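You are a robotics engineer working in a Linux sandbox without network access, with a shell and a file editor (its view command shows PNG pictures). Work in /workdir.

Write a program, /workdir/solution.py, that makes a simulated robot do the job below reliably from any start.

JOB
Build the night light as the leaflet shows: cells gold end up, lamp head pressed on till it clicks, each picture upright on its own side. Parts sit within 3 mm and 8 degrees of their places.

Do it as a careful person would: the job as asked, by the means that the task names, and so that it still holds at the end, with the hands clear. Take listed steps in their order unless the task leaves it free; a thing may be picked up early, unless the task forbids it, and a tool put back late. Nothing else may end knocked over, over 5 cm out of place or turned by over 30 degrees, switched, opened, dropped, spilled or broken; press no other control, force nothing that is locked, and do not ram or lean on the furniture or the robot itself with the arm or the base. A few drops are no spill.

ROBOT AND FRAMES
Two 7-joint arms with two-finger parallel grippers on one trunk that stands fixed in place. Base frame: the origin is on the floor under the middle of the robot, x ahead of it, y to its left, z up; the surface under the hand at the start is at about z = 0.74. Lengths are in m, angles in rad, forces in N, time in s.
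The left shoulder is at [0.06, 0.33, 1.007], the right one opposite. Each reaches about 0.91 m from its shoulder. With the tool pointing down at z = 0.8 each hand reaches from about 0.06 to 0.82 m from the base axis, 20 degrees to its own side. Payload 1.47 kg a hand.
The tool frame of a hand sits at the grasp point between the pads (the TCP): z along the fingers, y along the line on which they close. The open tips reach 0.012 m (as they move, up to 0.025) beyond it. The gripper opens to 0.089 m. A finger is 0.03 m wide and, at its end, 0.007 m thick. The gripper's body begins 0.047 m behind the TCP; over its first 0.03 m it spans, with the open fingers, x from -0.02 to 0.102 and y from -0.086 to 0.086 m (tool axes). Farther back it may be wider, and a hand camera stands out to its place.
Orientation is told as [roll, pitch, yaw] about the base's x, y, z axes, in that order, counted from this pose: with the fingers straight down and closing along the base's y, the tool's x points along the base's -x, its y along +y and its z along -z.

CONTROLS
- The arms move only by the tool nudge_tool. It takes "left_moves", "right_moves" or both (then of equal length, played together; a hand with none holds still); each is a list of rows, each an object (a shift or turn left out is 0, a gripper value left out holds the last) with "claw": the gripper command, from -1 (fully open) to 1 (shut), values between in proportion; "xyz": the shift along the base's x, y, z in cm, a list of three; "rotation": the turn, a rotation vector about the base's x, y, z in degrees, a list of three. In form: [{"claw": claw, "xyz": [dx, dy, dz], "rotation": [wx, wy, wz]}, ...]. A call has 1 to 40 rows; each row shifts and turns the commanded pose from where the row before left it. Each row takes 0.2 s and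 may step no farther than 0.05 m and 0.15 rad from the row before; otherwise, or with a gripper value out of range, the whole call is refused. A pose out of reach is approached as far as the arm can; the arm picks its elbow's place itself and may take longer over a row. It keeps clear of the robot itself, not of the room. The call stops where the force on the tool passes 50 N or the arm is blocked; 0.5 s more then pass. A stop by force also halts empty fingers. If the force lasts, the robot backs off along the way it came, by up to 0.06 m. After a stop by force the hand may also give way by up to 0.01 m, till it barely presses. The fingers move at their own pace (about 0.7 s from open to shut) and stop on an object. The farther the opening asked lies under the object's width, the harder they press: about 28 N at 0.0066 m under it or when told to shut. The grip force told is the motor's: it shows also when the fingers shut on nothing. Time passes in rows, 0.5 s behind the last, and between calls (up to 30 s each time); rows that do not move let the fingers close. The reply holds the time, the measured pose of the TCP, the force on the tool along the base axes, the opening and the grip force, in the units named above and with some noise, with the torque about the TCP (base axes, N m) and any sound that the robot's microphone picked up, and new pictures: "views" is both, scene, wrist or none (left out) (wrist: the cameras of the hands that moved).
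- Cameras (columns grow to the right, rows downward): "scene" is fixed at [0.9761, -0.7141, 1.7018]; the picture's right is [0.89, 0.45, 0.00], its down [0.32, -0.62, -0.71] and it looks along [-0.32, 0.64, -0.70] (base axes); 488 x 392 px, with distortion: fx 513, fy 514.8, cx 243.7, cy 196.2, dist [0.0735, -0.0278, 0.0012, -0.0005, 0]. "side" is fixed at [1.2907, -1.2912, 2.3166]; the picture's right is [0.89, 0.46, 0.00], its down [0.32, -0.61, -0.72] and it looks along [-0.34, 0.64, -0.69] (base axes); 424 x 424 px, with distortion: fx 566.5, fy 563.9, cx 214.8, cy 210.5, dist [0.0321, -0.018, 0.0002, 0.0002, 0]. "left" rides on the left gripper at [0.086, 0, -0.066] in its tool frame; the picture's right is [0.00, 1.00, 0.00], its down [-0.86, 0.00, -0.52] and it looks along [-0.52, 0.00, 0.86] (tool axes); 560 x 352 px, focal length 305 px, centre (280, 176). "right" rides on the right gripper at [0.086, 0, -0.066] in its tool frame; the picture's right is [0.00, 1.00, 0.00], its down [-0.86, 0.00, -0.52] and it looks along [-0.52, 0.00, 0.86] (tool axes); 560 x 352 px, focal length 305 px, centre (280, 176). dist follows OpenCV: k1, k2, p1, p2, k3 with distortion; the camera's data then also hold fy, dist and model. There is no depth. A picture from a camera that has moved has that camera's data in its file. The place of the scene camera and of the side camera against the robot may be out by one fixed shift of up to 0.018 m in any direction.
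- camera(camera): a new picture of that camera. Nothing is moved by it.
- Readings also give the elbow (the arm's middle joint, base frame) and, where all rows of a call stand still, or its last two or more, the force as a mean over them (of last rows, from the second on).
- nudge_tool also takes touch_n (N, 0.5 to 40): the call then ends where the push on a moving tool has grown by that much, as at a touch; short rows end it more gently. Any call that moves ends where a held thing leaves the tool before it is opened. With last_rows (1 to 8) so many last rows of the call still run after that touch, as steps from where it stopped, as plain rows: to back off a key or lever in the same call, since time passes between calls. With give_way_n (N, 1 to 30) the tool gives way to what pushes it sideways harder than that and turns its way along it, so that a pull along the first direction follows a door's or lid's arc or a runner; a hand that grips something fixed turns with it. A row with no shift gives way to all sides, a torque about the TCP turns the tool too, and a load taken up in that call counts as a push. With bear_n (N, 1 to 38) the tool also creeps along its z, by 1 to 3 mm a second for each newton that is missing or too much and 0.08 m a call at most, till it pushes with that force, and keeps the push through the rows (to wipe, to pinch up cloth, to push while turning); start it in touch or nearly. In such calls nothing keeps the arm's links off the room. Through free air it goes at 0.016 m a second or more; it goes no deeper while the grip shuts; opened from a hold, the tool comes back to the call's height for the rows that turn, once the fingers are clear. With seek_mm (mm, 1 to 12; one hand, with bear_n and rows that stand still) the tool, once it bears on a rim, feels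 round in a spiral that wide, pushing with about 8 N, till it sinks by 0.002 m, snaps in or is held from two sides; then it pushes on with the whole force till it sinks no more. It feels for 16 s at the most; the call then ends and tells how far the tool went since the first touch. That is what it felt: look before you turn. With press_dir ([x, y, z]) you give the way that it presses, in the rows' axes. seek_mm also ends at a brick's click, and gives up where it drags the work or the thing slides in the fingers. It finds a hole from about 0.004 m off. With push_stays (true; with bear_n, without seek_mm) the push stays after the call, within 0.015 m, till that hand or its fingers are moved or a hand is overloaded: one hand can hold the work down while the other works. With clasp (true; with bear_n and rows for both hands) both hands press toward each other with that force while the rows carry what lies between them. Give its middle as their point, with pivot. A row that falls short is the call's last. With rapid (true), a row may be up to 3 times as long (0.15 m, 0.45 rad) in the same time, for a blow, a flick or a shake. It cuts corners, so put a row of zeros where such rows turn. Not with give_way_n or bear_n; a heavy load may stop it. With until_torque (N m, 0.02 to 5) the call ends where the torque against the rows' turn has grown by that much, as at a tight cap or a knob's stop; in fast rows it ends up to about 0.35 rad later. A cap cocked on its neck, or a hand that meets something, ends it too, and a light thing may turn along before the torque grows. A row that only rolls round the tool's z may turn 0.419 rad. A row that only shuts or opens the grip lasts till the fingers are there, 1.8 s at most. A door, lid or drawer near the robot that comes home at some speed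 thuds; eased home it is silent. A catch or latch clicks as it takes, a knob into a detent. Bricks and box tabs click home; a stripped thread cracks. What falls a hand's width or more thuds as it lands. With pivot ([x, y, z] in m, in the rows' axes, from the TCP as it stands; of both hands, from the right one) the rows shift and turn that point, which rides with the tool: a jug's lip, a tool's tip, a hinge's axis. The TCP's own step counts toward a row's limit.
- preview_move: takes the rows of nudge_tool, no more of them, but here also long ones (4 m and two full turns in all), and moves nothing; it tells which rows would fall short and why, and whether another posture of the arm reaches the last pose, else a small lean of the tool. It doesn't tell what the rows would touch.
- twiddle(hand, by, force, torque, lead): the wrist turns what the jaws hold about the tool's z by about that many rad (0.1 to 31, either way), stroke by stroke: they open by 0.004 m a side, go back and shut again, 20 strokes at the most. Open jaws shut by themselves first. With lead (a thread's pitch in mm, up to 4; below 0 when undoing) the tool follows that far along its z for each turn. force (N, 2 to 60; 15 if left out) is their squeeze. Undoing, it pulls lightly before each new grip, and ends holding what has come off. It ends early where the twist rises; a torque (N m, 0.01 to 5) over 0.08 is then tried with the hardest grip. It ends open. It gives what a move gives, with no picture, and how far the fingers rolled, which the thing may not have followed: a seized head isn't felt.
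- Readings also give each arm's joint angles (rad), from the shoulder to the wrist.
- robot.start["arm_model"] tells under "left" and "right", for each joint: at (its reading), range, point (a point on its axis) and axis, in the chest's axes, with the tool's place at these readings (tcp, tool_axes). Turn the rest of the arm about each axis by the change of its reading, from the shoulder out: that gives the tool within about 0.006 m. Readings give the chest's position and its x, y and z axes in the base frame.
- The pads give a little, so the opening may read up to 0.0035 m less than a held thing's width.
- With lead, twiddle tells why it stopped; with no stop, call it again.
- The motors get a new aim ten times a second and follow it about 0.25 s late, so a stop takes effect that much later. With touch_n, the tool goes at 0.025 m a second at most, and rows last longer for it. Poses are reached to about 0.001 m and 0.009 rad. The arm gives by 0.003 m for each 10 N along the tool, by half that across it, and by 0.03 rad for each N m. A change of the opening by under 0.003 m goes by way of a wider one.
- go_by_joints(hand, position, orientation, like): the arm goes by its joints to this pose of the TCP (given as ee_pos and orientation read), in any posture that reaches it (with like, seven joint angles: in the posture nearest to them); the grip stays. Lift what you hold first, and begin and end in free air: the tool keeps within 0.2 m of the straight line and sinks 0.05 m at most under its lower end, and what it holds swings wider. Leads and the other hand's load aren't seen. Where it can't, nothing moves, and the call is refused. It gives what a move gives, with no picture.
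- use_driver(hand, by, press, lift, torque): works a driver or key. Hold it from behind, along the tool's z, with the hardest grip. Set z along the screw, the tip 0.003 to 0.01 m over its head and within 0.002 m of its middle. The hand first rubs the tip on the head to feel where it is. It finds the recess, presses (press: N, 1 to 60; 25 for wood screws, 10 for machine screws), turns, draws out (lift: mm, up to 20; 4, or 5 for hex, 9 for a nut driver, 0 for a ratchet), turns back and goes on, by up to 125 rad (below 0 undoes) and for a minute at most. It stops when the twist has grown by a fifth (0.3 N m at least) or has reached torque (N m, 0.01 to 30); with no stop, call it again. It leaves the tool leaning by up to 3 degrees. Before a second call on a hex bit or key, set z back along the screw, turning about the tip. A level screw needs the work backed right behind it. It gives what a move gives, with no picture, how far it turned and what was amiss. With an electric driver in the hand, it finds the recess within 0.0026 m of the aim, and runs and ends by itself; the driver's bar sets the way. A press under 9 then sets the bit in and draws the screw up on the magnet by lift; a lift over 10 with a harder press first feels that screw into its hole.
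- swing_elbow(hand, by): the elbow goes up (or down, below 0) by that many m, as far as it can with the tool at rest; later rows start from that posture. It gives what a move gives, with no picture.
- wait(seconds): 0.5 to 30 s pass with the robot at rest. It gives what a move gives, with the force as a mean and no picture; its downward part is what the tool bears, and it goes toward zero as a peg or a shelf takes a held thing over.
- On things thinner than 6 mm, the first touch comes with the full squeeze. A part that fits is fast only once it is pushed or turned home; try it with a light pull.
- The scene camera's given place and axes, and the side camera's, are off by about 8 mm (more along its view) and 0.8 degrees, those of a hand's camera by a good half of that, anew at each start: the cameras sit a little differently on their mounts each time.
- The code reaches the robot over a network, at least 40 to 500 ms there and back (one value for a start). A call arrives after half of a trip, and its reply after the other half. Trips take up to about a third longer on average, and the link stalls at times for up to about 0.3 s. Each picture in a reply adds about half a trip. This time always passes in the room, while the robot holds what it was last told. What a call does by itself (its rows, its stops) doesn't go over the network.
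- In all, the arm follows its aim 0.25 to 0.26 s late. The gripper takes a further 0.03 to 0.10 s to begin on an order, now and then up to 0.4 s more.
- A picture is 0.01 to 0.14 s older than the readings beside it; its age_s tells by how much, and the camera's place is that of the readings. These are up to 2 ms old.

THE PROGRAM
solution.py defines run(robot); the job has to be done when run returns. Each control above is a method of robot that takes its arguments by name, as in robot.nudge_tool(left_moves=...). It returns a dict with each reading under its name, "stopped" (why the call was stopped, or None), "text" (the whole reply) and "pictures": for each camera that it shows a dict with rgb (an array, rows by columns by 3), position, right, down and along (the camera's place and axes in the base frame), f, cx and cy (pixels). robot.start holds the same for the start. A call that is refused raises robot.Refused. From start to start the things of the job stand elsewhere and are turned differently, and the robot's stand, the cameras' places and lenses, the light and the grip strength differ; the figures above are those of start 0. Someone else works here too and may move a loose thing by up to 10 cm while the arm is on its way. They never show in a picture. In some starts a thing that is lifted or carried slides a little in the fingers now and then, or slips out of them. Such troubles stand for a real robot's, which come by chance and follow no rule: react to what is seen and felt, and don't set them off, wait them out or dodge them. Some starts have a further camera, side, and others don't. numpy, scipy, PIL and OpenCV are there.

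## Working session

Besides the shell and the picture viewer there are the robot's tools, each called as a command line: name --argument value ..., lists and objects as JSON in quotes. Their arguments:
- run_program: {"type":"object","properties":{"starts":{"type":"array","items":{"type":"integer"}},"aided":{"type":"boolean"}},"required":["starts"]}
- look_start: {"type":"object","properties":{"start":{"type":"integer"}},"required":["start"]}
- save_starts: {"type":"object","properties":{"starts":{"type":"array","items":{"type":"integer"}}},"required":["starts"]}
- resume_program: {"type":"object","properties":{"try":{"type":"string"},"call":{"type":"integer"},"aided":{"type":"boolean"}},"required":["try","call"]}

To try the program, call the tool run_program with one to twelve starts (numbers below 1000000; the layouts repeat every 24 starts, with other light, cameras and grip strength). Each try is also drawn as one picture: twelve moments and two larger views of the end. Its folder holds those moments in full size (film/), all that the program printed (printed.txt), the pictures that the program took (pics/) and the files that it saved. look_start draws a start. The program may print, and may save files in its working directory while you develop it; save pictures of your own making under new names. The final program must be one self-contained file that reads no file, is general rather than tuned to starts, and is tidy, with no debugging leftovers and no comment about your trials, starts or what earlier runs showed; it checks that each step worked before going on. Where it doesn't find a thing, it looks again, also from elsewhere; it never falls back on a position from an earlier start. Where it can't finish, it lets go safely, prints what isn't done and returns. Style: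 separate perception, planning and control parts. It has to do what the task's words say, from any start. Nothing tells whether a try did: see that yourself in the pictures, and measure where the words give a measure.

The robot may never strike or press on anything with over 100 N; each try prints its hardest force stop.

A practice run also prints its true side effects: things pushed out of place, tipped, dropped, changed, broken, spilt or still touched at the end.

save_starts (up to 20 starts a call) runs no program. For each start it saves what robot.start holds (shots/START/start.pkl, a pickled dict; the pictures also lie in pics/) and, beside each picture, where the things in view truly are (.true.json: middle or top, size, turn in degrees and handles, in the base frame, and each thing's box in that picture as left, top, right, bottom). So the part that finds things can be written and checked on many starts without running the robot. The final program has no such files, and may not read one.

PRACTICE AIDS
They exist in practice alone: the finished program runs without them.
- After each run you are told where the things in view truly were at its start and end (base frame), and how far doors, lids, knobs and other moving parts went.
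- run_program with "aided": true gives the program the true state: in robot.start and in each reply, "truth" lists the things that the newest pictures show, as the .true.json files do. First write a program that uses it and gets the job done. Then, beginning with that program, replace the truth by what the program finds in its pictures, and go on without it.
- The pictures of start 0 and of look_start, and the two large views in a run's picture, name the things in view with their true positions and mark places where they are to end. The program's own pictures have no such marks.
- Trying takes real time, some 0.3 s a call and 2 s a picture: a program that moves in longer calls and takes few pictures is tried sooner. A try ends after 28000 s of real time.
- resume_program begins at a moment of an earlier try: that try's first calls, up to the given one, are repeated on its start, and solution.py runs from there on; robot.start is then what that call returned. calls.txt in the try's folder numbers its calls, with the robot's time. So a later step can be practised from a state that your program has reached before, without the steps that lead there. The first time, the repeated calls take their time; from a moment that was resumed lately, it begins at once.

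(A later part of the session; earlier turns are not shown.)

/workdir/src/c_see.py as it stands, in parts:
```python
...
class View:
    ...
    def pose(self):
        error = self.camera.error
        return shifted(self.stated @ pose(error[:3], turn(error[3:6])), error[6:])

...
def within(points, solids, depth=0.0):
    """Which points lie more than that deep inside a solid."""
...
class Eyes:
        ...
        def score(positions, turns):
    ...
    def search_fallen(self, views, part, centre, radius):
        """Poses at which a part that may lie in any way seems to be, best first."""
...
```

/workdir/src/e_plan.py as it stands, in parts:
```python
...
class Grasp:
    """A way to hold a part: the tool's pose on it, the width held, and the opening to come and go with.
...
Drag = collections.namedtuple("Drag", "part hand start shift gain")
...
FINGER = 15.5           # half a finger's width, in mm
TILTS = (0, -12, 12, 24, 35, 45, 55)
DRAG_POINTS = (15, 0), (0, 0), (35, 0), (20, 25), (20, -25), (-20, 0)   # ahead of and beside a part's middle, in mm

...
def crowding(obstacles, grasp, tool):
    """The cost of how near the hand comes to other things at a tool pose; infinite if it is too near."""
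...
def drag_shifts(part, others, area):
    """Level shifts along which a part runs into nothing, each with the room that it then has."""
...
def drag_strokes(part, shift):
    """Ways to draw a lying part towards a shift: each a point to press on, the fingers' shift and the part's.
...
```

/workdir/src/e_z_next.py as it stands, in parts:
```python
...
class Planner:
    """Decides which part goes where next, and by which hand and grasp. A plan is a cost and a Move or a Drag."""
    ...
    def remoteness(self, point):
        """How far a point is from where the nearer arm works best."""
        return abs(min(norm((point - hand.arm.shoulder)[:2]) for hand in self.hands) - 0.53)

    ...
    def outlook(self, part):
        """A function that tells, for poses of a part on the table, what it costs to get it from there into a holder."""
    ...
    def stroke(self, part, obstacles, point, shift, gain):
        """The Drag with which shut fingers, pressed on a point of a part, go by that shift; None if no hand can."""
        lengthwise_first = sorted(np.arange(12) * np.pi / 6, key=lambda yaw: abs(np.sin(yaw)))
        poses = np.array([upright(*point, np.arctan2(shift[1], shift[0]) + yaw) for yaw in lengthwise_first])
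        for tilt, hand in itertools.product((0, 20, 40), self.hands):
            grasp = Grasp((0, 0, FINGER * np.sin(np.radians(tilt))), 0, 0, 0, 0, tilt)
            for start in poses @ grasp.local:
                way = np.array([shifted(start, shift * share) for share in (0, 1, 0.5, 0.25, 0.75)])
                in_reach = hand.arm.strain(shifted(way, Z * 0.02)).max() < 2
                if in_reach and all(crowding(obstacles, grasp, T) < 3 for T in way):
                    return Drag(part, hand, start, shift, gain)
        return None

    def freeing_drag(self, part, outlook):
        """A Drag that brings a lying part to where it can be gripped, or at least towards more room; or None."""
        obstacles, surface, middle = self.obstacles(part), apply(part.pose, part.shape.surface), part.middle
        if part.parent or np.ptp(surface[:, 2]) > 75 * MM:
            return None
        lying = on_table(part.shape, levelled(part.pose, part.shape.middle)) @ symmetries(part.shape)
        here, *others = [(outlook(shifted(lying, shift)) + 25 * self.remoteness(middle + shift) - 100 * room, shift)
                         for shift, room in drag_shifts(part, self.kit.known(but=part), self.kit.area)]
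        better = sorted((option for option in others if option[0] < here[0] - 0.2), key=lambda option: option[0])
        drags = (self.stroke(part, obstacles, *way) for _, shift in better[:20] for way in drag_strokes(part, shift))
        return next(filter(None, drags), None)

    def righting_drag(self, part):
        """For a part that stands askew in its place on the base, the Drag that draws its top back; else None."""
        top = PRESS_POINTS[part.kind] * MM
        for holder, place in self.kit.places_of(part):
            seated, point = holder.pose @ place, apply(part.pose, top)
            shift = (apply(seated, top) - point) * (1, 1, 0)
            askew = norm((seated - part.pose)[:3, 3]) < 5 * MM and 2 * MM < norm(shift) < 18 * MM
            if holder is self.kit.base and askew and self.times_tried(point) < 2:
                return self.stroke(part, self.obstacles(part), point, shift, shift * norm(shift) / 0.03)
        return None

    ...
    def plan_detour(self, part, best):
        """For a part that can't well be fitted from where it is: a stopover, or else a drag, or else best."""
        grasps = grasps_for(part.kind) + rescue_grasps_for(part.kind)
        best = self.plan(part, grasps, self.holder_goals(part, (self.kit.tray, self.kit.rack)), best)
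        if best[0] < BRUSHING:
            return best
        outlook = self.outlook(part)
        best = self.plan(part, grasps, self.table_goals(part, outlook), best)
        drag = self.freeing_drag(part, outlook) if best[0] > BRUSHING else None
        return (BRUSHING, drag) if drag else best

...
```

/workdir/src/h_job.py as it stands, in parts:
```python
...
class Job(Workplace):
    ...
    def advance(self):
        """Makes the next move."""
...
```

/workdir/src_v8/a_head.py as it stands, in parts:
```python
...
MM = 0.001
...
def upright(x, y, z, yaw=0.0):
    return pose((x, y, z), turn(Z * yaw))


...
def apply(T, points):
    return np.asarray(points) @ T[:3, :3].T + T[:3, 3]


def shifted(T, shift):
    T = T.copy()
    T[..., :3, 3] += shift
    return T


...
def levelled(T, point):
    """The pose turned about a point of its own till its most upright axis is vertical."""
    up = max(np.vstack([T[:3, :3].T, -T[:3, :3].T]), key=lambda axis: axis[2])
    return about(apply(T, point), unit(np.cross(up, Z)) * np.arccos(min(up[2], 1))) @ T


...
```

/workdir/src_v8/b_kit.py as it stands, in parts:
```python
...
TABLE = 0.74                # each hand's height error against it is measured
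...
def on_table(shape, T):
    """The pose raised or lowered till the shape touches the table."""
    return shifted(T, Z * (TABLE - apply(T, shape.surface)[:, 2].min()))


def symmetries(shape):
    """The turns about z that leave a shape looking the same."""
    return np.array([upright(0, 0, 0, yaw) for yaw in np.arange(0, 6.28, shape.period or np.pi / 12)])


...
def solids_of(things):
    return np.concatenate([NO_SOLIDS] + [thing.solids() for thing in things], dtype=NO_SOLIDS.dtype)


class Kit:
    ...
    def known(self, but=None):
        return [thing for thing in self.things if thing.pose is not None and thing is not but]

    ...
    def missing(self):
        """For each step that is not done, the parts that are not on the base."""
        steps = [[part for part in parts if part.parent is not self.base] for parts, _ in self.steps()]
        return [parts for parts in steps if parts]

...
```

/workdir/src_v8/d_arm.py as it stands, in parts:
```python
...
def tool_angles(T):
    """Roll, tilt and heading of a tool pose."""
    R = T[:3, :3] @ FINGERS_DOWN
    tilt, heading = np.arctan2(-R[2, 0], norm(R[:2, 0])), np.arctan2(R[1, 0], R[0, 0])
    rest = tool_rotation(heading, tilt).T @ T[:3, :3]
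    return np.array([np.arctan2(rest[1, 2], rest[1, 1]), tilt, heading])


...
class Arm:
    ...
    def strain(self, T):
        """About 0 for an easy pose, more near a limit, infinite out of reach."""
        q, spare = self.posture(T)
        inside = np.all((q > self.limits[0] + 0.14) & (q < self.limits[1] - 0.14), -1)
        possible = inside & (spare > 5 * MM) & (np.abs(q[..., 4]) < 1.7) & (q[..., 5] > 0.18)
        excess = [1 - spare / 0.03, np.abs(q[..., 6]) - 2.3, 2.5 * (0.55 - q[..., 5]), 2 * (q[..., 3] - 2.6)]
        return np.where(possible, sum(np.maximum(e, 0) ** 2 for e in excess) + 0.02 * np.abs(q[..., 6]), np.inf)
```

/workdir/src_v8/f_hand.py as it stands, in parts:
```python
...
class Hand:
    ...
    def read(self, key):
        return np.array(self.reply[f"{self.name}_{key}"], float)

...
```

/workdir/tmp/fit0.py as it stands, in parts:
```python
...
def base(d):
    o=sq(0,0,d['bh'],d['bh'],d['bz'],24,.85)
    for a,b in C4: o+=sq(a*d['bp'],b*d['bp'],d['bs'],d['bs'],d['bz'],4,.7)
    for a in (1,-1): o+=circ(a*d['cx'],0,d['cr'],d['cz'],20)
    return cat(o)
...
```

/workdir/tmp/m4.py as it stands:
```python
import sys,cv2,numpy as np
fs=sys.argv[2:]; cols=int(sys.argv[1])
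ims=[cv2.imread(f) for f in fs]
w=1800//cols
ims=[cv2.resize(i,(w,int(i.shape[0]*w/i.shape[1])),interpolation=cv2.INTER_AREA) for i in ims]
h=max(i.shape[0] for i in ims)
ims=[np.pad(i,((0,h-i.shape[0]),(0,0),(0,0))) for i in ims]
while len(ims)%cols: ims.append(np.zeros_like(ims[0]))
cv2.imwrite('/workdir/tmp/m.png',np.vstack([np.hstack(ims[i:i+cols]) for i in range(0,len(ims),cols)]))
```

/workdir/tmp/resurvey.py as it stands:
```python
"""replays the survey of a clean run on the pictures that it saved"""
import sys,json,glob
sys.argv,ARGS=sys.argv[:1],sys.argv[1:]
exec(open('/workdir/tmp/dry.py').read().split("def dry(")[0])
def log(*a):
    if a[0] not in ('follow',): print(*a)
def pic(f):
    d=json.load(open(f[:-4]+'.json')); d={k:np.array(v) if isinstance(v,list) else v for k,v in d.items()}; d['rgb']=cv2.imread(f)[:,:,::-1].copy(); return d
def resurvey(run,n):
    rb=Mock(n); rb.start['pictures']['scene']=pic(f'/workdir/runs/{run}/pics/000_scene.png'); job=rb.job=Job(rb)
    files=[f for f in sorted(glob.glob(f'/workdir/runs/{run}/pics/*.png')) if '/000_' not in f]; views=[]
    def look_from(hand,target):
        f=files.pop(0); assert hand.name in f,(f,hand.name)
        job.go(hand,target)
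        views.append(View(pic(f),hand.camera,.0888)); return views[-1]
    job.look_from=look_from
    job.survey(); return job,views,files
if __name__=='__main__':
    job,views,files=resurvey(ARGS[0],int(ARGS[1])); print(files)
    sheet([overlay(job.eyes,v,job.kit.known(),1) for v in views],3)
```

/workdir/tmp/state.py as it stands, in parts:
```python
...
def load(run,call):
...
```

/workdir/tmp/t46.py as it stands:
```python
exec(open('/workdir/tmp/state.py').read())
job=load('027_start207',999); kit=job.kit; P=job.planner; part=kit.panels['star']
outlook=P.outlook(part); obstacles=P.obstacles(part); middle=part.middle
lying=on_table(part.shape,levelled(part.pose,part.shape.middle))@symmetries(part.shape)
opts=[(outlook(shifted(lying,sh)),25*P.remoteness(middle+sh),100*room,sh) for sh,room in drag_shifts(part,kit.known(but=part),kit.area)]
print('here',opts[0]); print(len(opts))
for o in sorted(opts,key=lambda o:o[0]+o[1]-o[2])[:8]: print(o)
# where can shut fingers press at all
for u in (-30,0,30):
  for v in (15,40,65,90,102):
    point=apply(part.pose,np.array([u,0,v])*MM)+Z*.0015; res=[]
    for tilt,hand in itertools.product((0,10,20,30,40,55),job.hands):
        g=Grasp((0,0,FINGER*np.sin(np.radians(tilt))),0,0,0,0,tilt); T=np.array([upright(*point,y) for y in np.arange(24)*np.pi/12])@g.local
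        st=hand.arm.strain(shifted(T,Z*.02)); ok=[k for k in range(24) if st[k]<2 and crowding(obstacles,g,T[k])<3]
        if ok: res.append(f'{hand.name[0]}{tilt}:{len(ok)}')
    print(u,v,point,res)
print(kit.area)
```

```bash
cd /workdir; cat tmp/state.py; cat tmp/harness.py; cat tmp/stress4.py; cat build.sh
```

```text
"""loads a saved job state of a dev run into a kinematic mock (no vision)"""
import sys
ARGS=sys.argv[1:]; sys.argv=sys.argv[:1]
exec(open('/workdir/tmp/dry.py').read().split("def dry(")[0])
def seq(p):
    f=open(p,'rb'); R=[]
    while True:
        try: R.append(pickle.load(f))
        except Exception: return R
def log(*a):
    if a[0] in('cost','==','== drag','SETBACK','route'): print('  ',*a)
def load(run,call):
    R=seq(f'/workdir/runs/{run}/replies.pkl'); J=[j for j in seq(f'/workdir/runs/{run}/jobs.seq') if j['call']<=call][-1]
    rb=Mock(0); rb.start=R[0][2]; rb.arms={h:Arm(rb.start,h) for h in HANDS}
    rb.state={k:v for k,v in R[min(J['call'],len(R)-1)][2].items() if k!='pictures' and 'mean force' not in k}
    job=rb.job=Job(rb); T=job.kit.things; job.kit.area=J['area']
    for th,(name,local,p,seen) in zip(T,J['things']):
        th.attach(None if p is None else T[p],local); th.name=name; th.last_seen=seen
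        if name.endswith(' panel'): k=name.split()[0]; th.shape=panel_shape(PANEL_COLOURS[k],PANEL_MOTIFS[k]); job.kit.panels[k]=th
    for h,e,b,a in zip(job.hands,J['cams'],J['bias'],J['active']):
        h.camera.error,h.camera.calibrated,h.bias,h.active=e,True,b,a; h.note(dict(rb.state,stopped=None))
    E=job.eyes; E.fit=E.locate=E.find_grooves=lambda *a,**k:None
    E.support=lambda *a:(1,100); E.refit=E.confidence=E.in_hand=lambda *a:1; E.snug=E.make_out=lambda *a,**k:1; E.height_in_place=lambda *a:(0,1)
    pick=job.pick
    def p2(hand,part,grasp): rb.width=grasp.width; rb.short=grasp.short; pick(hand,part,grasp)
    job.pick=p2; print(run,'state at call',J['call']); return job

# ---- development harness ----
import pickle, sys, time, traceback
np.set_printoptions(precision=2, suppress=True, linewidth=200)
LOG = open('log.txt', 'w'); T0 = time.time(); SHOWN = []
def fmt(a):
    if isinstance(a, (float, np.floating)): return f'{a:.4g}'
    if isinstance(a, (tuple, list)): return '(' + ' '.join(map(fmt, a)) + ')'
    if isinstance(a, np.ndarray) and a.size and np.abs(a).max() < 1.3 and a.shape == (3,): return np.array2string(a, precision=4)
    return str(a)
NOTED = []
def log(*a):
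    LOG.write(' '.join(map(fmt, a)) + '\n'); LOG.flush()
    if a[0] in ('SETBACK', '  MISS') and (a[0] == '  MISS' or str(a[1]) not in NOTED[-1:]): NOTED.append(str(a[1]) if len(a) > 1 else 'miss')
_init = View.__init__
def _keep(self, picture, camera, gap, load=()): _init(self, picture, camera, gap, load); self.picture, self.gap = picture, gap
View.__init__ = _keep
STATES = open('states.seq', 'wb')
def show(job, view, name, s=1.6):
    hand = [h for h in job.hands if h.camera is view.camera][0]; T = job.kit.things
    pickle.dump(dict(name=name, pic=view.picture, err=hand.camera.error.copy(), gap=view.gap, tool=view.tool, hand=hand.name,
        things=[(t.name, t.pose, T.index(t.parent) if t.parent in T else 'hand' if t.parent else None) for t in T]), STATES); STATES.flush()
    im = cv2.resize((255 * (np.clip(view.image[:, :, ::-1], 0, 255) / 255.) ** .65).astype(np.uint8), None, fx=s, fy=s, interpolation=cv2.INTER_CUBIC)
    for t in job.kit.known():
        P, n = job.eyes.edges(view, t, False); sh, st = job.eyes.measure(view, P, n, 2)
        for p, a, b in zip(view.project(P), sh, st): cv2.circle(im, tuple((((p + .5) * s - .5) * 8).round().astype(int).tolist()), 8, (0, 255, 0) if abs(a) < 1.1 and b > .04 else (0, 0, 255), -1, cv2.LINE_AA, 3)
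    SHOWN.append(name); cv2.imwrite(f'o{len(SHOWN):03d}_{name}.jpg', im, [cv2.IMWRITE_JPEG_QUALITY, 90]); log('   shown', len(SHOWN), name)
class Spy:
    def __init__(self, robot): self.r = robot; self.start = robot.start; self.Refused = robot.Refused; self.n = 0; self.rec = open('replies.pkl', 'wb'); pickle.dump(('start', {}, robot.start), self.rec)
    def __getattr__(self, k):
        def call(**kw):
            r = getattr(self.r, k)(**kw); self.n += 1; self.last = r
            pickle.dump((k, kw, r), self.rec); self.rec.flush()
            h = next((h for h in HANDS if h + '_moves' in kw), kw.get('hand'))
            if h and h + '_ee_pos' in r:
                rows = kw.get(h + '_moves', []); d = np.sum([x.get('xyz', [0, 0, 0]) for x in rows] + [[0, 0, 0]], 0) * 10
                o = {a: b for a, b in kw.items() if not a.endswith('_moves')} if k == 'nudge_tool' else f"{k} e{np.round((np.array(r[h + '_ee_pos']) - kw.get('position', 0)) * 1000, 1)} q{np.round(r[h + '_joint angles'], 2)}"
                extra = [l[:110] for l in r['text'].split('\n') if l and not l.startswith(('t:', 'left_', 'right_', 'chest', 'stopped')) and 'joints allow' not in l]
                log(f'      #{self.n} {h[0]} {len(rows)}r', np.round(d, 1), [x['claw'] for x in rows if 'claw' in x] or '', o or '', '->', (np.array(r[h + '_ee_pos']) * 1000).round(1), 'F', np.round(r.get(h + '_mean force', r[h + '_ft_force']), 1), 'g', r[h + '_finger_gap'], (r['stopped'] or '')[:70], 't', r['t'], ' / '.join(extra)[:300] if (r['stopped'] or 'heard' in r['text'] or 'reach' in r['text'] or 'seek_mm' in kw) else '')
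            return r
        return call
def truth_log(job, name):
    log('time', time.time() - T0, job.robot.last['t'])
    for t in job.robot.last.get('truth') or []:
        if name in t['name']: log('   truth', t['name'], np.array(t['centre']), t.get('yaw'), t.get('tilt'), t.get('foot_top_z'))
def save_job(job, tag):
    T = job.kit.things
    pickle.dump(dict(tag=tag, call=job.robot.n, cams=[h.camera.error.copy() for h in job.hands], bias=[h.bias.copy() for h in job.hands], area=job.kit.area,
        active=[h.active for h in job.hands], things=[(t.name, t.local, T.index(t.parent) if t.parent in T else None, t.last_seen) for t in T]), JOBS); JOBS.flush()
JOBS = open('jobs.seq', 'wb')
_advance = Job.advance
def _adv(job):
    save_job(job, 'step'); log('STEP call', job.robot.n); return _advance(job)
Job.advance = _adv
_run = run
def run(robot):
    import os
    log('cwd', os.getcwd())
    _run(Spy(robot))
    if NOTED: print('; '.join(NOTED)[:400])

# ---- deliberate drops, timed like the real ones, to practise the recovery ----
import zlib
PLAN = {}
_swing, _send, _grip = Hand.swing, Hand.send, Hand.grip
def _plan_grip(hand, part, width):
    ok = _grip(hand, part, width)
    if not PLAN:
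        PLAN['rng'] = np.random.default_rng(zlib.crc32(np.array(hand.robot.start['pictures']['scene']['position']).round(3).tobytes()) + SALT)
    if norm(np.array(hand.robot.start['pictures']['scene']['position']) - [0.5975, -0.534, 1.4653]) < 0.001: return ok
    rng = PLAN['rng']; PLAN['phase'] = None
    if ok and not getattr(part, 'was_carried', False):
        part.was_carried = True
        if rng.random() < RATE.get(part.kind, 0): PLAN['phase'] = rng.choice(['look', 'rise', 'swing'], p=[.2, .3, .5])
    return ok
def _drop(hand, rows, k):
    part, grip, hand.grip_gap, phase, PLAN['phase'] = hand.held, hand.grip_gap, 0, PLAN['phase'], None
    rows = [dict(r) for r in rows]; rows[k]['claw'] = claw_for(grip + 0.012); before = hand.tool
    _send(hand, rows[:k + 4]); _send(hand, [STILL] * 4)
    log('DROP', part.name, phase, k, len(rows)); NOTED.append(f'DROP {part.kind} {phase}')
    _send(hand, [{'claw': 1.0}])
    if phase == 'look' and abs(hand.gap - grip) < 0.002:
        hand.grip_gap = grip; log('REGRIPPED'); NOTED.append('regripped'); return
    part.pose = shifted(part.pose, (before - hand.tool)[:3, 3] * 0.4)
    part.lose()
    raise Setback(f'dropped')
def _drop_send(hand, rows, **options):
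    if hand.held and PLAN.get('phase') == 'look' and 'views' in options: _drop(hand, rows, 0)
    if hand.held and PLAN.get('phase') == 'rise' and 'rotation' in rows[0]: _drop(hand, rows, int(PLAN['rng'].integers(len(rows))))
    return _send(hand, rows, **options)
def _drop_swing(hand, target):
    if hand.held and PLAN.get('phase'):
        q1 = hand.arm.posture(target)[0]; qa = hand.arm.posture(hand.tool)[0]
        P = [hand.arm.tool_at(qa + s * (q1 - qa)) for s in np.linspace(0, 1, 200)]
        way = np.cumsum([0] + [max(norm((B - A)[:3, 3]) / 0.025, norm(turn_vector(B[:3, :3] @ A[:3, :3].T)) / 0.12) for A, B in zip(P, P[1:])])
        P = [P[min(i, 199)] for i in np.searchsorted(way, np.arange(0, way[-1] + 1))]
        rows = [{"xyz": ((B - A)[:3, 3] * 100).tolist(), "rotation": np.degrees(turn_vector(B[:3, :3] @ A[:3, :3].T)).tolist()} for A, B in zip(P, P[1:])]
        _drop(hand, rows, int(PLAN['rng'].integers(max(len(rows) * 2 // 3, 1))))
    _swing(hand, target)
Hand.swing, Hand.send, Hand.grip = _drop_swing, _drop_send, _plan_grip
SALT = 0
RATE = dict(cell=0.25, lamp=0.25, post=0.12, panel=0.28, frame=0.1, roof=0.15)
#!/bin/bash
# build.sh [extra files]: concatenates the source into solution.py
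cd /workdir; cat src/[a-z]_*.py "$@" > solution.py; python3 -m py_compile solution.py && wc -l solution.py
```

```bash
cd /workdir; cat > tmp/t47.py <<'EOF'
import sys,resource,time
sys.argv=['x']
src=open('/workdir/tmp/resurvey.py').read().split("if __name__")[0]
exec(src)
def log(*a): pass
t=time.time()
job,views,files=resurvey('026_start197',0)
print('survey',time.time()-t,'s; peak MB',resource.getrusage(resource.RUSAGE_SELF).ru_maxrss/1024)
for part in (job.kit.panels['star'],job.kit.roof,job.kit.posts[0]):
    t=time.time()
    job.eyes.search_fallen(views,part,job.kit.base.middle*(1,1,0)+Z*TABLE,0.24)
    print(part.name,time.time()-t,'s; peak MB',resource.getrusage(resource.RUSAGE_SELF).ru_maxrss/1024)
EOF
timeout 500 python3 tmp/t47.py 2>&1 | tail; cat runs/027_start210/printed.txt; dmesg 2>/dev/null | tail -5; df -h /workdir | tail -1
```

```text
  File "/workdir/tmp/t47.py", line 11, in <module>
    job.eyes.search_fallen(views,part,job.kit.base.middle*(1,1,0)+Z*TABLE,0.24)
    ~~~~~~~~~~~~~~~~~~~~~~^^^^^^^^^^^^^^^^^^^^^^^^^^^^^^^^^^^^^^^^^^^^^^^^^^^^^
  File "/workdir/src/c_see.py", line 620, in search_fallen
    part.pose = guess
    ^^^^^^^^^
  File "/workdir/src/b_kit.py", line 295, in pose
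    self.local = rigid(T if self.parent is None else inverse(self.parent.pose) @ T)
                                                     ~~~~~~~~~~~~~~~~~~~~~~~~~~^~~
ValueError: matmul: Input operand 1 does not have enough dimensions (has 0, gufunc core with signature (n?,k),(k,m?)->(n?,m?) requires 1)
/dev/vda        252G   11G   71G  14% /
```

```bash
cd /workdir; timeout 500 python3 tmp/t46.py 2>&1 | tail -40; ls runs/027_start207/film; ls runs/027_start207/*.jpg | tail -8
```

```text
027_start207 state at call 239
here (8, np.float64(4.855309081213013), np.float64(2.4364616188259522), array([0., 0., 0.]))
7
(8, np.float64(5.3200235319088796), np.float64(3.0795080346889914), array([0.014, 0.014, 0.   ]))
(8, np.float64(5.786526233140457), np.float64(3.484056041131224), array([0.028, 0.028, 0.   ]))
(8, np.float64(5.351739574322331), np.float64(2.9797291312320464), array([0.017, 0.01 , 0.   ]))
(8, np.float64(4.855309081213013), np.float64(2.4364616188259522), array([0., 0., 0.]))
(8, np.float64(5.350506991756731), np.float64(2.8158000505081153), array([0.019, 0.005, 0.   ]))
(8, np.float64(5.848356302456106), np.float64(3.2578084013482895), array([0.035, 0.02 , 0.   ]))
(8, np.float64(6.254688874074354), np.float64(3.416317398198607), array([0.042, 0.042, 0.   ]))
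-30 15 [ 0.719 -0.095  0.76 ] []
-30 40 [ 0.737 -0.078  0.756] []
-30 65 [ 0.754 -0.061  0.752] []
-30 90 [ 0.772 -0.044  0.748] ['l30:1', 'l40:2', 'l55:2']
-30 102 [ 0.78  -0.035  0.746] ['l30:1', 'l40:2', 'l55:1']
0 15 [ 0.699 -0.074  0.764] []
0 40 [ 0.716 -0.056  0.76 ] []
0 65 [ 0.734 -0.039  0.756] []
0 90 [ 0.752 -0.022  0.752] ['l20:1', 'l30:1', 'l40:2', 'l55:1']
0 102 [ 0.76  -0.014  0.75 ] ['l20:1', 'r20:1', 'l30:2', 'l40:2', 'l55:1']
30 15 [ 0.678 -0.052  0.768] []
30 40 [ 0.696 -0.035  0.764] []
30 65 [ 0.714 -0.017  0.76 ] ['l40:1', 'l55:1']
30 90 [ 0.731 -0.     0.756] ['l30:1', 'l40:2', 'l55:2']
30 102 [0.74  0.008 0.754] ['l20:2', 'l30:3', 'l40:3', 'l55:1']
[[ 0.962 -0.085]
 [ 0.658  0.174]
 [ 0.559  0.217]
 [ 0.351 -0.021]
 [ 0.672 -0.341]
 [ 0.676 -0.342]
 [ 0.693 -0.351]
 [ 0.727 -0.367]
 [ 0.748 -0.377]]
00_0s.png
01_26s.png
02_46s.png
03_87s.png
04_114s.png
05_139s.png
06_172s.png
07_204s.png
08_260s.png
09_324s.png
10_380s.png
11_475s.png
runs/027_start207/o051_held.jpg
runs/027_start207/o052_lost.jpg
runs/027_start207/o053_lost.jpg
runs/027_start207/o054_lost.jpg
runs/027_start207/o055_lost.jpg
runs/027_start207/o056_examined.jpg
runs/027_start207/o057_examined.jpg
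runs/027_start207/o058_examined.jpg
```

```bash
cd /workdir; sed -i 's/^    t=time.time()$/    t=time.time(); part.lose()/' tmp/t47.py; timeout 500 python3 tmp/t47.py 2>&1 | tail; python3 tmp/m4.py 2 runs/027_start207/film/11_475s.png runs/027_start207/o055_lost.jpg runs/027_start207/o056_examined.jpg runs/027_start207/o058_examined.jpg
```

```text
survey 14.290299892425537 s; peak MB 370.44140625
star panel 4.489530086517334 s; peak MB 615.5078125
roof 3.2248263359069824 s; peak MB 615.5078125
post 41.944955587387085 s; peak MB 615.5078125
```

View /workdir/tmp/m.png

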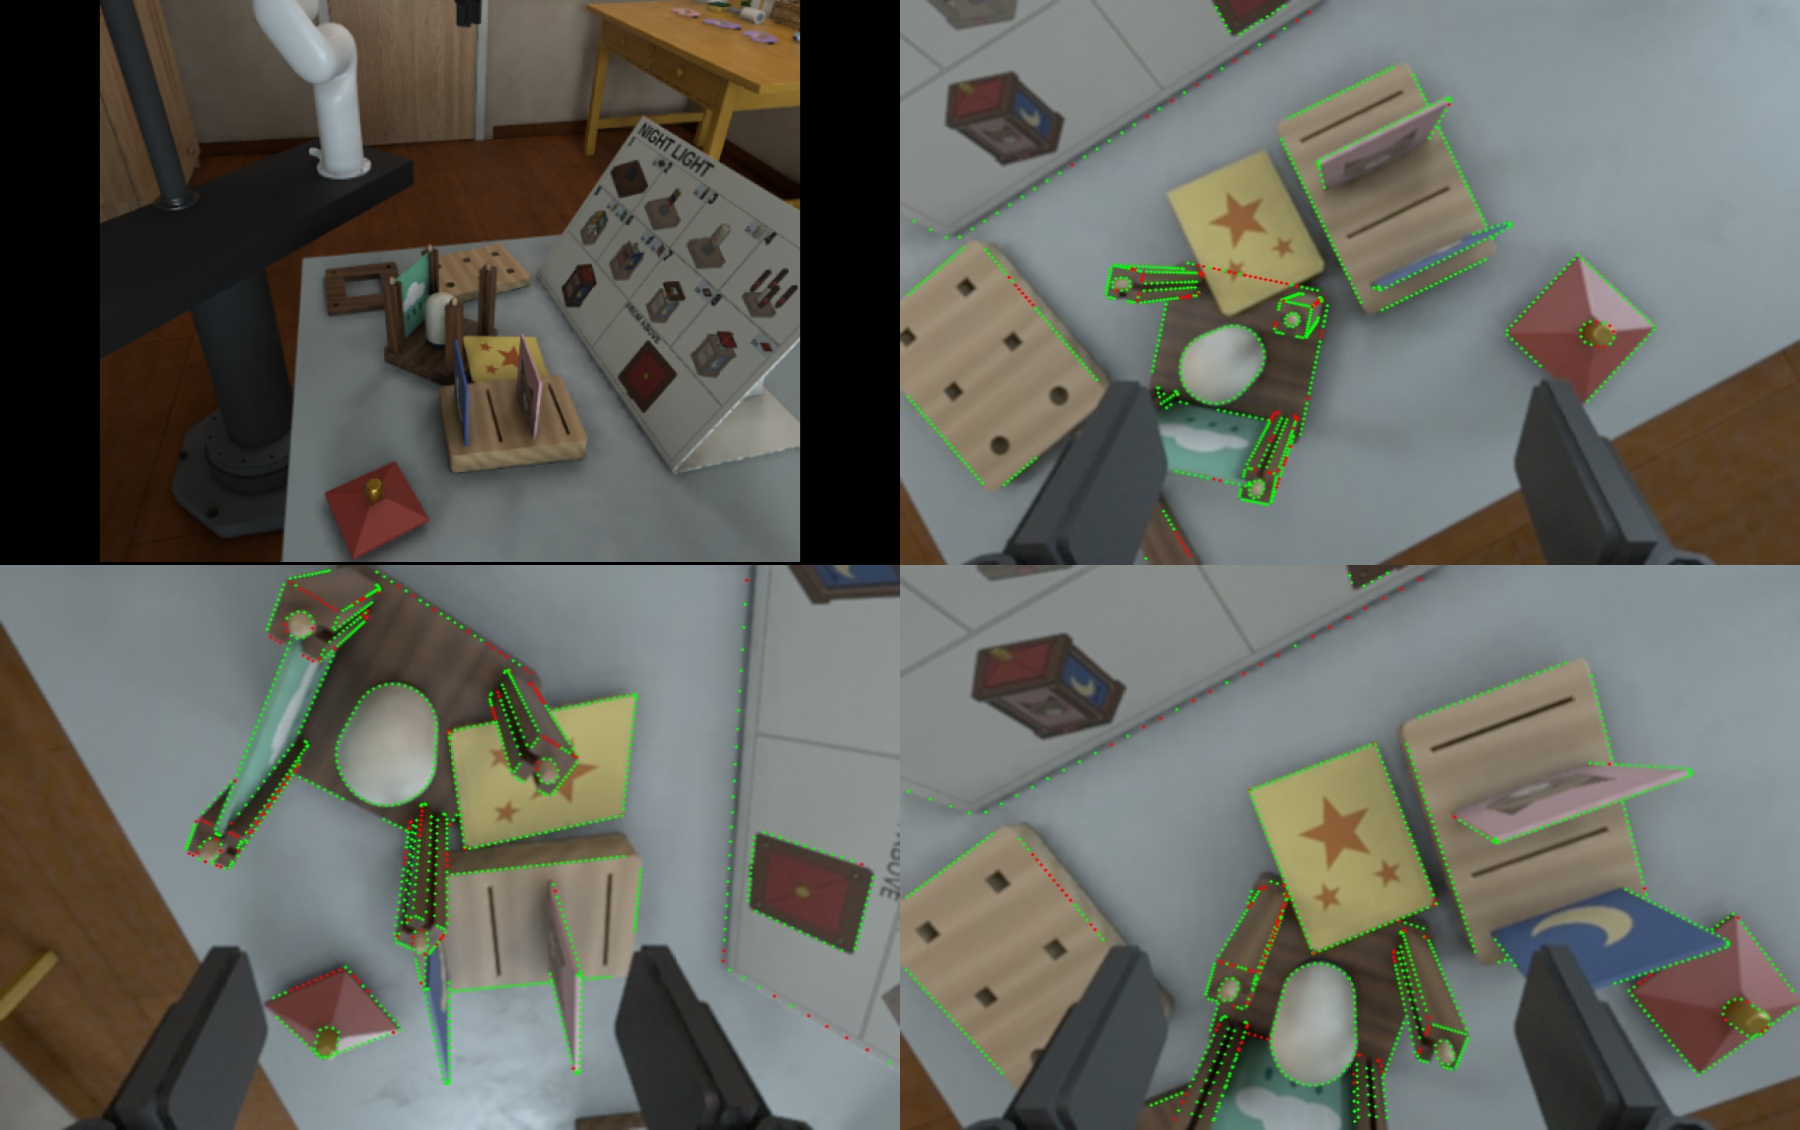

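```bash
cd /workdir; cat > tmp/t48.py <<'EOF'
exec(open('/workdir/tmp/state.py').read())
DRAG_POINTS=DRAG_POINTS+((45,0),(45,25),(45,-25))
job=load('027_start207',999); kit=job.kit; P=job.planner; part=kit.panels['star']
def stroke(self, part, obstacles, point, shift, gain):
    lengthwise_first = sorted(np.arange(12) * np.pi / 6, key=lambda yaw: abs(np.sin(yaw)))
    poses = np.array([upright(*point, np.arctan2(shift[1], shift[0]) + yaw) for yaw in lengthwise_first])
    for tilt, hand in itertools.product((0, 20, 30, 40, 55), self.hands):
        grasp = Grasp((0, 0, FINGER * np.sin(np.radians(tilt))), 0, 0, 0, 0, tilt)
        for start in poses @ grasp.local:
            way = np.array([shifted(start, shift * share) for share in (0, 1, 0.5, 0.25, 0.75)])
            in_reach = hand.arm.strain(shifted(way, Z * 0.02)).max() < 2
            if in_reach and all(crowding(obstacles, grasp, T) < 3 for T in way):
                return Drag(part, hand, start, shift, gain)
    return None
Planner.stroke=stroke
obstacles=P.obstacles(part); outlook=P.outlook(part); start=part.pose
for sh,room in drag_shifts(part,kit.known(but=part),kit.area)[1:]:
    part.pose=start
    d=next(filter(None,(P.stroke(part,obstacles,*w) for w in drag_strokes(part,sh))),None)
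    print('shift',sh,round(room*100,2),d and (d.hand.name,np.degrees(tool_angles(d.start)).round(),d.start[:3,3]))
    part.pose=on_table(part.shape,levelled(shifted(start,sh),part.shape.middle))
    middle=part.middle; lying=part.pose@symmetries(part.shape)
    opts=[(outlook(shifted(lying,s)),25*P.remoteness(middle+s),100*r,s) for s,r in drag_shifts(part,kit.known(but=part),kit.area)]
    print('    then',len(opts),opts[0],min(opts,key=lambda o:o[0]+o[1]-o[2]))
    d=P.freeing_drag(part,outlook); print('    ',d and (d.hand.name,d.shift))
EOF
timeout 560 python3 tmp/t48.py 2>&1 | tail -40
```

```text
027_start207 state at call 239
shift [0.019 0.005 0.   ] 2.82 ('left', array([  0.,  40., 105.]), array([ 0.756, -0.022,  0.781]))
    then 11 (8, np.float64(5.350506991756731), np.float64(2.7883322046823102), array([0., 0., 0.])) (8, np.float64(5.5809886433455915), np.float64(3.4198208901365836), array([0.  , 0.06, 0.  ]))
     ('left', array([0.  , 0.02, 0.  ]))
shift [0.017 0.01  0.   ] 2.98 ('left', array([ 0., 40., 90.]), array([0.731, 0.001, 0.786]))
    then 13 (8, np.float64(5.351739574322331), np.float64(2.9515346293212525), array([0., 0., 0.])) (8, np.float64(5.55466096134701), np.float64(3.438257315624318), array([0.  , 0.02, 0.  ]))
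     ('left', array([0.  , 0.02, 0.  ]))
shift [0.035 0.02  0.   ] 3.26 ('left', array([ -0.,  30., 120.]), array([ 0.759, -0.013,  0.78 ]))
    then 6 (8, np.float64(5.848356302456101), np.float64(3.2320825407559983), array([0., 0., 0.])) (8, np.float64(5.927937568458249), np.float64(3.557322785368147), array([-0.005,  0.019,  0.   ]))
     ('left', array([-0.005,  0.019,  0.   ]))
shift [0.014 0.014 0.   ] 3.08 ('left', array([  0.,  30., 105.]), array([ 0.748, -0.01 ,  0.783]))
    then 16 (8, np.float64(5.3200235319088796), np.float64(3.051496405412156), array([0., 0., 0.])) (8, np.float64(5.371144504678307), np.float64(3.2962443023529895), array([0.  , 0.06, 0.  ]))
     None
shift [0.028 0.028 0.   ] 3.48 ('left', array([  0.,  30., 105.]), array([ 0.748, -0.01 ,  0.783]))
    then 8 (8, np.float64(5.786526233140457), np.float64(3.4527367532115973), array([0., 0., 0.])) (8, np.float64(5.786526233140457), np.float64(3.4527367532115973), array([0., 0., 0.]))
     None
shift [0.042 0.042 0.   ] 3.42 None
    then 7 (8, np.float64(6.254688874074351), np.float64(3.388339581134424), array([0., 0., 0.])) (8, np.float64(4.939635669821316), np.float64(3.2381564123134337), array([-0.042,  0.042,  0.   ]))
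     ('left', array([-0.042,  0.042,  0.   ]))
```

```bash
cd /workdir; sed -n 440,690p src/c_see.py
```

```text
            if support > 0.8:
                break
        support, part.pose = best
        return support

    def height_in_place(self, views, part):
        """How far a part stands above its place, and the support for that."""
        seated = part.pose
        self.scan(views, part, seated, [[0], [0], np.arange(0, 36) * MM, [0], [0], [0]], 0.8, 0.35)
        spread = np.array([0.0005, 0.0005, 0.0005, 0.01, 0.01, 0.01 if part.shape.period else 0])
        self.fit(views, {part: (part.pose, part.pose, spread)})
        return (part.pose - seated)[2, 3], self.support(views, part)[0]

    def confidence(self, views, thing):
        """From 0 to 1, how surely the views show the thing where it is thought to be; None if they can't tell."""
        edge, count = self.support(views, thing)
        own, *riders = [self.colour_match(views, member) for member, _ in thing.family()]
        groups = own, sum(riders, [])
        if count < 20 or max(map(len, groups)) < 3:
            return None
        colour = np.average([np.mean(group or 0) for group in groups], weights=[len(group) ** 0.5 for group in groups])
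        return float(np.sqrt(edge * colour))

    # Searching

    def candidates(self, views, thing, centre, radius, count=4):
        """Upright poses near centre at which the colours suit the thing, best first."""
        cell, pad = 4 * MM, 66 if thing is self.kit.leaflet else 34
        size = 2 * int(radius / cell) + 1
        steps = (np.arange(size + 2 * pad) - pad - size // 2) * cell
        ground = grid(centre[0] + steps, centre[1] + steps, [0]).reshape(len(steps), len(steps), 3)
        spots, layers = open_spots(thing), {}

        def layer(colour, height):
            if (colour, height) not in layers:
                total, weight = 0.15, 0.5
                for view in views:
                    pixels = view.project(ground + Z * (TABLE + height * 2 * cell))
                    clear = lookup(view.clear, pixels)
                    total, weight = total + clear * lookup(view.likeness(colour), pixels), weight + clear
                layers[colour, height] = total / weight
            return layers[colour, height]

        period = max(thing.shape.period, 0.01)
        heading, span = (0, period) if thing.pose is None else (yaw_of(thing.pose), min(period, np.pi))
        if thing is self.kit.leaflet:   # it faces its reader
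            heading, span = np.arctan2(-centre[0], centre[1]), np.pi
        yaws = heading + np.arange(-span / 2, span / 2, np.radians(7.5))
        scores = np.ones((len(yaws), size, size), np.float32)
        shares = {colour: np.sqrt(len(points)) for colour, points in spots.items()}
        for k, yaw in enumerate(yaws):
            for colour, points in spots.items():
                cells = np.round(apply(upright(0, 0, 0, yaw), points) / (cell, cell, 2 * cell)).astype(int)
                total = sum(layer(colour, h)[i:i + size, j:j + size] for i, j, h in cells + (pad, pad, 0))
                scores[k] *= (total / len(cells)) ** (shares[colour] / sum(shares.values()))
        found = []
        for _ in range(count):
            k, i, j = np.unravel_index(np.argmax(scores), scores.shape)
            found.append(upright(*ground[pad + i, pad + j, :2], TABLE, yaws[k]))
            alike = np.abs(wrap(yaws - yaws[k], period)) < 0.3
            scores[alike, max(i - 3, 0):i + 4, max(j - 3, 0):j + 4] = 0
        return found

    def search(self, views, thing, centre, radius):
        """Looks for a thing on the table. Leaves it at the best pose and returns the confidence in that."""
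        results = []
        believed = [] if thing.pose is None else [thing.pose]
        for rank, candidate in enumerate(believed + self.candidates(views, thing, centre, radius)):
            thing.pose = candidate
            self.locate(views, thing, reach=9 * MM, turned=0.12)
            mistaken = thing is self.kit.base and self.openness(views, thing) > 0.3
            confidence = 0.0 if mistaken else self.confidence(views, thing) or 0.0
            results.append((confidence - 0.02 * rank, confidence, thing.pose))
            if confidence > 0.8:
                break
        _, confidence, thing.pose = max(results, key=lambda result: result[0])
        return confidence

    # Searching for a part that has fallen

    def evidence(self, views, colour, cover, voxels):
        """For each voxel, from 0 to 1, how well the views agree that something unknown of that colour is there.

        cover: the colour of what may hide it.
        """
        known = self.kit.known()
        alike = [thing for thing in known if thing is self.kit.leaflet or colour in dict(thing.shape.spots)]
        total, weight = 0.3 * np.log(0.1), 0.3
        for view in views:
            likeness = np.maximum(0.75 * view.chances[colour] + 0.25 * view.likeness(colour), 0.5 * view.chances[cover])
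            likeness *= 1 - 0.55 * view.covered(solids_of(alike))
            telling = view.clear * np.maximum(1 - 0.7 * view.covered(solids_of(known)), likeness)
            pixels = view.project(voxels)
            total, weight = total + lookup(telling * np.log(likeness + 0.04), pixels), weight + lookup(telling, pixels)
        return np.exp(total / weight)

    def guesses(self, views, part, centre, radius, count=8):
        """Poses of any kind at which the colours suit the part, best first."""
        cell, random = 4 * MM, np.random.default_rng(0)
        corner = np.r_[centre[:2] - radius, TABLE - 2 * MM]
        size = np.array([2 * radius / cell, 2 * radius / cell, 48], int)
        voxels = np.float32(corner + cell * np.moveaxis(np.indices(size), 0, -1))
        vacant = ~within(voxels, solids_of(self.kit.known())) & (voxels[..., 2] > TABLE)
        spots = [(self.evidence(views, colour, part.shape.spots[0][0], voxels) * vacant, points - part.shape.middle)
                 for colour, points in part.shape.spots if colour != "table"]
        rests = np.float32(0.6 + 0.4 * np.exp(-(distance_transform_edt(vacant) / 5) ** 2))
        feet = (part.shape.surface - part.shape.middle)[np.argmax(grid(*[(-1, 1)] * 3) @ part.shape.surface.T, axis=1)]

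        def score(positions, turns):
            matrices = np.float32(turns.as_matrix().transpose(0, 2, 1))
            origins = np.float32((positions - corner) / cell + 0.5)

            def at(field, points):
                cells = np.int16(np.float32(points / cell) @ matrices + origins[:, None])
                return field[tuple(np.moveaxis(np.clip(cells, 0, size - 1), -1, 0))]

            total = at(rests, feet).max(1)
            for evidence, points in spots:
                total *= (at(evidence, points).mean(1) + 0.02) ** (len(points) / sum(len(other) for _, other in spots))
            return total

        evidence, points = spots[0]
        chance = np.float64(evidence.ravel()) ** 4
        turns = Rotation.from_quat(random.normal(size=(150000, 4)))
        positions = random.choice(voxels.reshape(-1, 3), len(turns), p=chance / chance.sum())
        positions = positions - turns.apply(random.choice(points, len(turns)))
        best = np.argsort(-score(positions, turns))[:400]
        positions, turns = positions[best], turns[best]
        for scale in np.geomspace(1, 0.15, 12):
            jitter = random.normal(size=(len(best), 40, 6)) * scale * (np.arange(40) > 0)[:, None]
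            positions = (positions[:, None] + 6 * MM * jitter[..., :3]).reshape(-1, 3)
            turns = turns[np.repeat(np.arange(len(best)), 40)]
            turns = Rotation.from_rotvec(0.15 * jitter[..., 3:].reshape(-1, 3)) * turns
            scores = score(positions, turns).reshape(-1, 40)
            keep = scores.argmax(1) + 40 * np.arange(len(best))
            positions, turns = positions[keep], turns[keep]
        found = []
        for k in np.argsort(-scores.max(1)):
            T = pose(positions[k], turns[k].as_matrix())
            if all(norm((T - other)[:3, 3]) > 20 * MM or abs(T[:3, 2] @ other[:3, 2]) < 0.9 for other in found):
                found.append(T)
                log("guess", T[:3, 3], T[:3, 2], scores[k].max())
                if len(found) == count:
                    break
        return [T @ pose(-part.shape.middle) for T in found]

    def snug(self, views, part, rough=False):
        """Fits a part that may lie in any way. Returns the confidence in the result."""
        spin = float(part.shape.period > 0)
        coarse, fine = (6 * MM, 0.1, 1.6), (2 * MM, 0.03, 0.8)
        for shift, angle, blur in [coarse, fine] if rough else [fine]:
            shifts, angles = np.linspace(-shift, shift, 7), np.linspace(-angle, angle, 5)
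            spins = np.unique(angles[::2] * spin)
            for spans in ([shifts] * 3 + [[0]] * 3, [shifts[1::2]] * 3 + [angles, angles, spins]):
                self.scan(views, part, pose(part.middle, part.pose[:3, :3]), spans, blur)
        spread = np.array([0.003, 0.003, 0.003, 0.05, 0.05, 0.2 * spin])
        self.fit(views, {part: (part.pose, pose(part.middle, part.pose[:3, :3]), spread)})
        surface = apply(part.pose, part.shape.surface)
        buried = within(surface, solids_of(self.kit.known(but=part)), 1.2 * MM).mean() > 0.35
        return 0.0 if buried or surface[:, 2].min() < TABLE - 4 * MM else self.confidence(views, part) or 0.0

    def make_out(self, views, part):
        """Fits a part from a near pose, trying it either way round. Returns the confidence in the result."""
        start, results = part.pose, []
        for flip, roll in itertools.product((0, np.pi), (0, 0.52, 1.05) if part.kind == "post" else [0]):
            part.pose = start @ about(part.shape.middle, Y * flip) @ upright(0, 0, 0, roll)
            confidence = self.snug(views, part, rough=True)
            if part.kind == "post":
                self.find_grooves(views, part)
                confidence = self.snug(views, part)
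            merit = confidence - 0.3 * self.plainness(views, part) + 0.3 * part.pose[2, 2] * (part.kind == "frame")
            results.append((merit, confidence, part.pose))
        log("made out", [round(r[0], 2) for r in results])
        _, confidence, part.pose = max(results, key=lambda result: result[0])
        return confidence

    def search_fallen(self, views, part, centre, radius):
        """Poses at which a part that may lie in any way seems to be, best first."""
        results, likely = [], []
        for guess in [part.last_seen] + [holder.pose @ T for holder, T in self.kit.places_of(part)]:
            part.pose = guess
            if (self.confidence(views, part) or 0) > FOUND:
                likely.append(guess)
        part.attach(None, None)
        for guess in likely[:2] + self.guesses(views, part, centre, radius):
            part.pose = x_upwards(guess) if part.kind == "post" else guess
            confidence = self.snug(views, part, rough=True)
            results.append((self.make_out(views, part) if confidence > 0.42 else confidence, part.pose))
            log("fallen", part.middle, part.pose[:3, 2], confidence, results[-1][0])
            if results[-1][0] > 0.76:
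                break
        part.attach(None, None)
        return [T for confidence, T in sorted(results, key=lambda result: -result[0]) if confidence > 0.5]

    def settle(self, part, tolerance=3 * MM):
        """Puts a part's model exactly into the place, or flat on the table, where it nearly is."""
        if not part.shape.period:
            part.pose = x_upwards(part.pose)
        options = [(holder, T) for holder, place in self.kit.places_of(part) for T in place @ symmetries(part.shape)]
        options.append((None, on_table(part.shape, levelled(part.pose, part.shape.middle))))
        points = part.shape.surface * ((1, 1, 1) if part.shape.period else (0, 0, 1))
        for holder, local in options:
            apart = apply(holder.pose @ local if holder else local, points) - apply(part.pose, points)
            if norm(apart).max() < tolerance:
                part.attach(holder, local)
                return

    # Telling like things apart

    def find_tab(self, views):
        """Turns the base's model so that its red tab is where the pictures show it."""
        base, scores = self.kit.base, []
        poses = base.pose @ symmetries(base.shape)
        for T in poses:
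            base.pose = T
            points = apply(base.pose, BASE_TAB)
            red = np.concatenate([lookup(view.likeness("red"), view.project(points[self.in_sight(view, base, points)]))
                                  for view in views])
            scores.append(red.sum() / (len(red) + 1) + self.support(views, base)[0])
        log("tab", scores)
        base.pose = poses[np.argmax(scores)]

    def sort_panels(self, views):
        """Names the panels by their colours."""
        panels = list(self.kit.panels.values())
        match = np.array([[np.mean(self.colour_match(views, panel, colour) or 0) for panel in panels]
                          for colour in PANEL_COLOURS.values()])
        order = max(itertools.permutations(range(4)), key=lambda order: match[range(4), order].sum())
        log("colours", match[range(4), order])
        for (name, colour), k in zip(PANEL_COLOURS.items(), order):
            self.kit.panels[name] = panels[k]
            panels[k].name, panels[k].shape = name + " panel", panel_shape(colour, PANEL_MOTIFS[name])

    def stripe(self, view, post, quarters):
        """Above 0 if the view shows a groove's dark stripe down one face of a post, below 0 if it shows none."""
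        points = apply(post.pose @ seat(0, 0, 0, quarters), grid([9], (-5.5, -1, 0, 1, 5.5), range(10, 101, 6)) * MM)
        pixels = view.project(points).reshape(5, -1, 2)
        across, along = pixels[4] - pixels[0], unit(np.gradient(pixels[2], axis=0))
        width = np.abs(across[:, 0] * along[:, 1] - across[:, 1] * along[:, 0])
        seen = self.in_sight(view, post, points).reshape(5, -1).all(0) & (width > 4)
        light = np.log(lookup(view.image, pixels).sum(-1) + 12)[:, seen]
        darkness = np.minimum(light[0], light[4]) - light[1:4].min(0)
        return np.clip(np.median(darkness) - 0.18, -0.15, 0.3) if seen.sum() > 3 else 0.0

    def find_grooves(self, views, post, presumed=0.05):
        """Turns a post's model so that its grooves are where the pictures show them. Says whether it had to."""
        faces = np.array([sum(self.stripe(view, post, quarters) for view in views) for quarters in range(4)])
        quarters = np.argmax(faces + np.roll(faces, -1) + (presumed, 0, 0, 0))
        log("grooves", faces, quarters)
        post.pose = post.pose @ seat(0, 0, 0, quarters)
        return quarters > 0
```

```bash
cd /workdir; cp -r src src_v9; python3 - <<'EOF'
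import re
p='src/e_z_next.py'; s=open(p).read()
old=s[s.index("    def freeing_drag"):s.index("    def righting_drag")]
new='''    def freeing_drag(self, part, outlook, stuck):
        """A Drag that brings a lying part nearer to where it can be gripped, or if it is stuck to more room; or None."""
        obstacles, surface, middle = self.obstacles(part), apply(part.pose, part.shape.surface), part.middle
        if part.parent or np.ptp(surface[:, 2]) > 75 * MM:
            return None
        lying = on_table(part.shape, levelled(part.pose, part.shape.middle)) @ symmetries(part.shape)
        shifts, rooms = zip(*drag_shifts(part, self.kit.known(but=part), self.kit.area))
        crowded = -100 * np.array(rooms)
        unhandy = crowded + [outlook(shifted(lying, shift)) + 25 * self.remoteness(middle + shift) for shift in shifts]
        better = [shifts[k] for costs in [unhandy] + [crowded] * stuck
                  for k in np.argsort(costs)[:20] if costs[k] < costs[0] - 0.2]
        drags = (self.stroke(part, obstacles, *way) for shift in better for way in drag_strokes(part, shift))
        return next(filter(None, drags), None)

'''
s=s.replace(old,new).replace("self.freeing_drag(part, outlook) if","self.freeing_drag(part, outlook, best[1] is None) if").replace("itertools.product((0, 20, 40), self.hands):\n            grasp = Grasp((0, 0, FINGER","itertools.product((0, 20, 30, 40, 55), self.hands):\n            grasp = Grasp((0, 0, FINGER")
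open(p,'w').write(s)
p='src/e_plan.py'; s=open(p).read()
s=s.replace("DRAG_POINTS = (15, 0), (0, 0), (35, 0), (20, 25), (20, -25), (-20, 0)   # ahead of and beside a part's middle, in mm",
"# Where to press on a part in order to drag it: ahead of and beside its middle, in mm\nDRAG_POINTS = (15, 0), (0, 0), (35, 0), (20, 25), (20, -25), (-20, 0), (45, 0), (45, 25), (45, -25), (0, 45), (0, -45)")
open(p,'w').write(s)
p='src/c_see.py'; s=open(p).read()
s=s.replace("        best = np.argsort(-score(positions, turns))[:400]\n","        batches = np.array_split(np.arange(len(turns)), 10)\n        best = np.argsort(-np.concatenate([score(positions[k], turns[k]) for k in batches]))[:400]\n")
open(p,'w').write(s)
EOF
cat > tmp/t49.py <<'EOF'
exec(open('/workdir/tmp/state.py').read())
import time
job=load('027_start207',999); kit=job.kit; part=kit.panels['star']
ex=job.examine
def examine(p,*a,**k):
    flat=on_table(p.shape,levelled(p.pose,p.shape.middle))
    if p is part and not within(apply(flat,p.shape.surface),solids_of(kit.known(but=p))).any(): p.pose=flat
    return ex(p,*a,**k)
job.examine=examine
for i in range(14):
    if not kit.missing(): break
    t=time.time()
    try: job.advance()
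    except Setback as e: print('SETBACK',e)
    print(i,part.middle,part.parent and part.parent.name,round(time.time()-t),flush=True)
    if part.parent is kit.base: break
EOF
timeout 570 python3 tmp/t49.py 2>&1 | tail -60
```

```text
027_start207 state at call 239
   cost 20
   == drag star panel left [  0.  30. 105.] [ 0.748 -0.01   0.783] [0.028 0.028 0.   ]
Traceback (most recent call last):
  File "/workdir/tmp/t49.py", line 13, in <module>
    try: job.advance()
         ~~~~~~~~~~~^^
  File "/workdir/src/h_job.py", line 216, in advance
    self.move_one_of(self.kit.missing()[0])
    ~~~~~~~~~~~~~~~~^^^^^^^^^^^^^^^^^^^^^^^
  File "/workdir/src/h_job.py", line 182, in move_one_of
    self.drag(*move)
    ~~~~~~~~~^^^^^^^
  File "/workdir/src/h_job.py", line 156, in drag
    hand.set_opening(0)
    ~~~~~~~~~~~~~~~~^^^
  File "/workdir/src/f_hand.py", line 139, in set_opening
    self.send([{"claw": claw_for(opening)}])
    ~~~~~~~~~^^^^^^^^^^^^^^^^^^^^^^^^^^^^^^^
  File "/workdir/src/f_hand.py", line 71, in send
    self.note(self.robot.nudge_tool(**{self.name + "_moves": rows[first:first + 40]}, **options))
              ~~~~~~~~~~~~~~~~~~~~~^^^^^^^^^^^^^^^^^^^^^^^^^^^^^^^^^^^^^^^^^^^^^^^^^^^^^^^^^^^^^
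  File "<string>", line 27, in nudge_tool
AttributeError: 'Mock' object has no attribute 'width'
```

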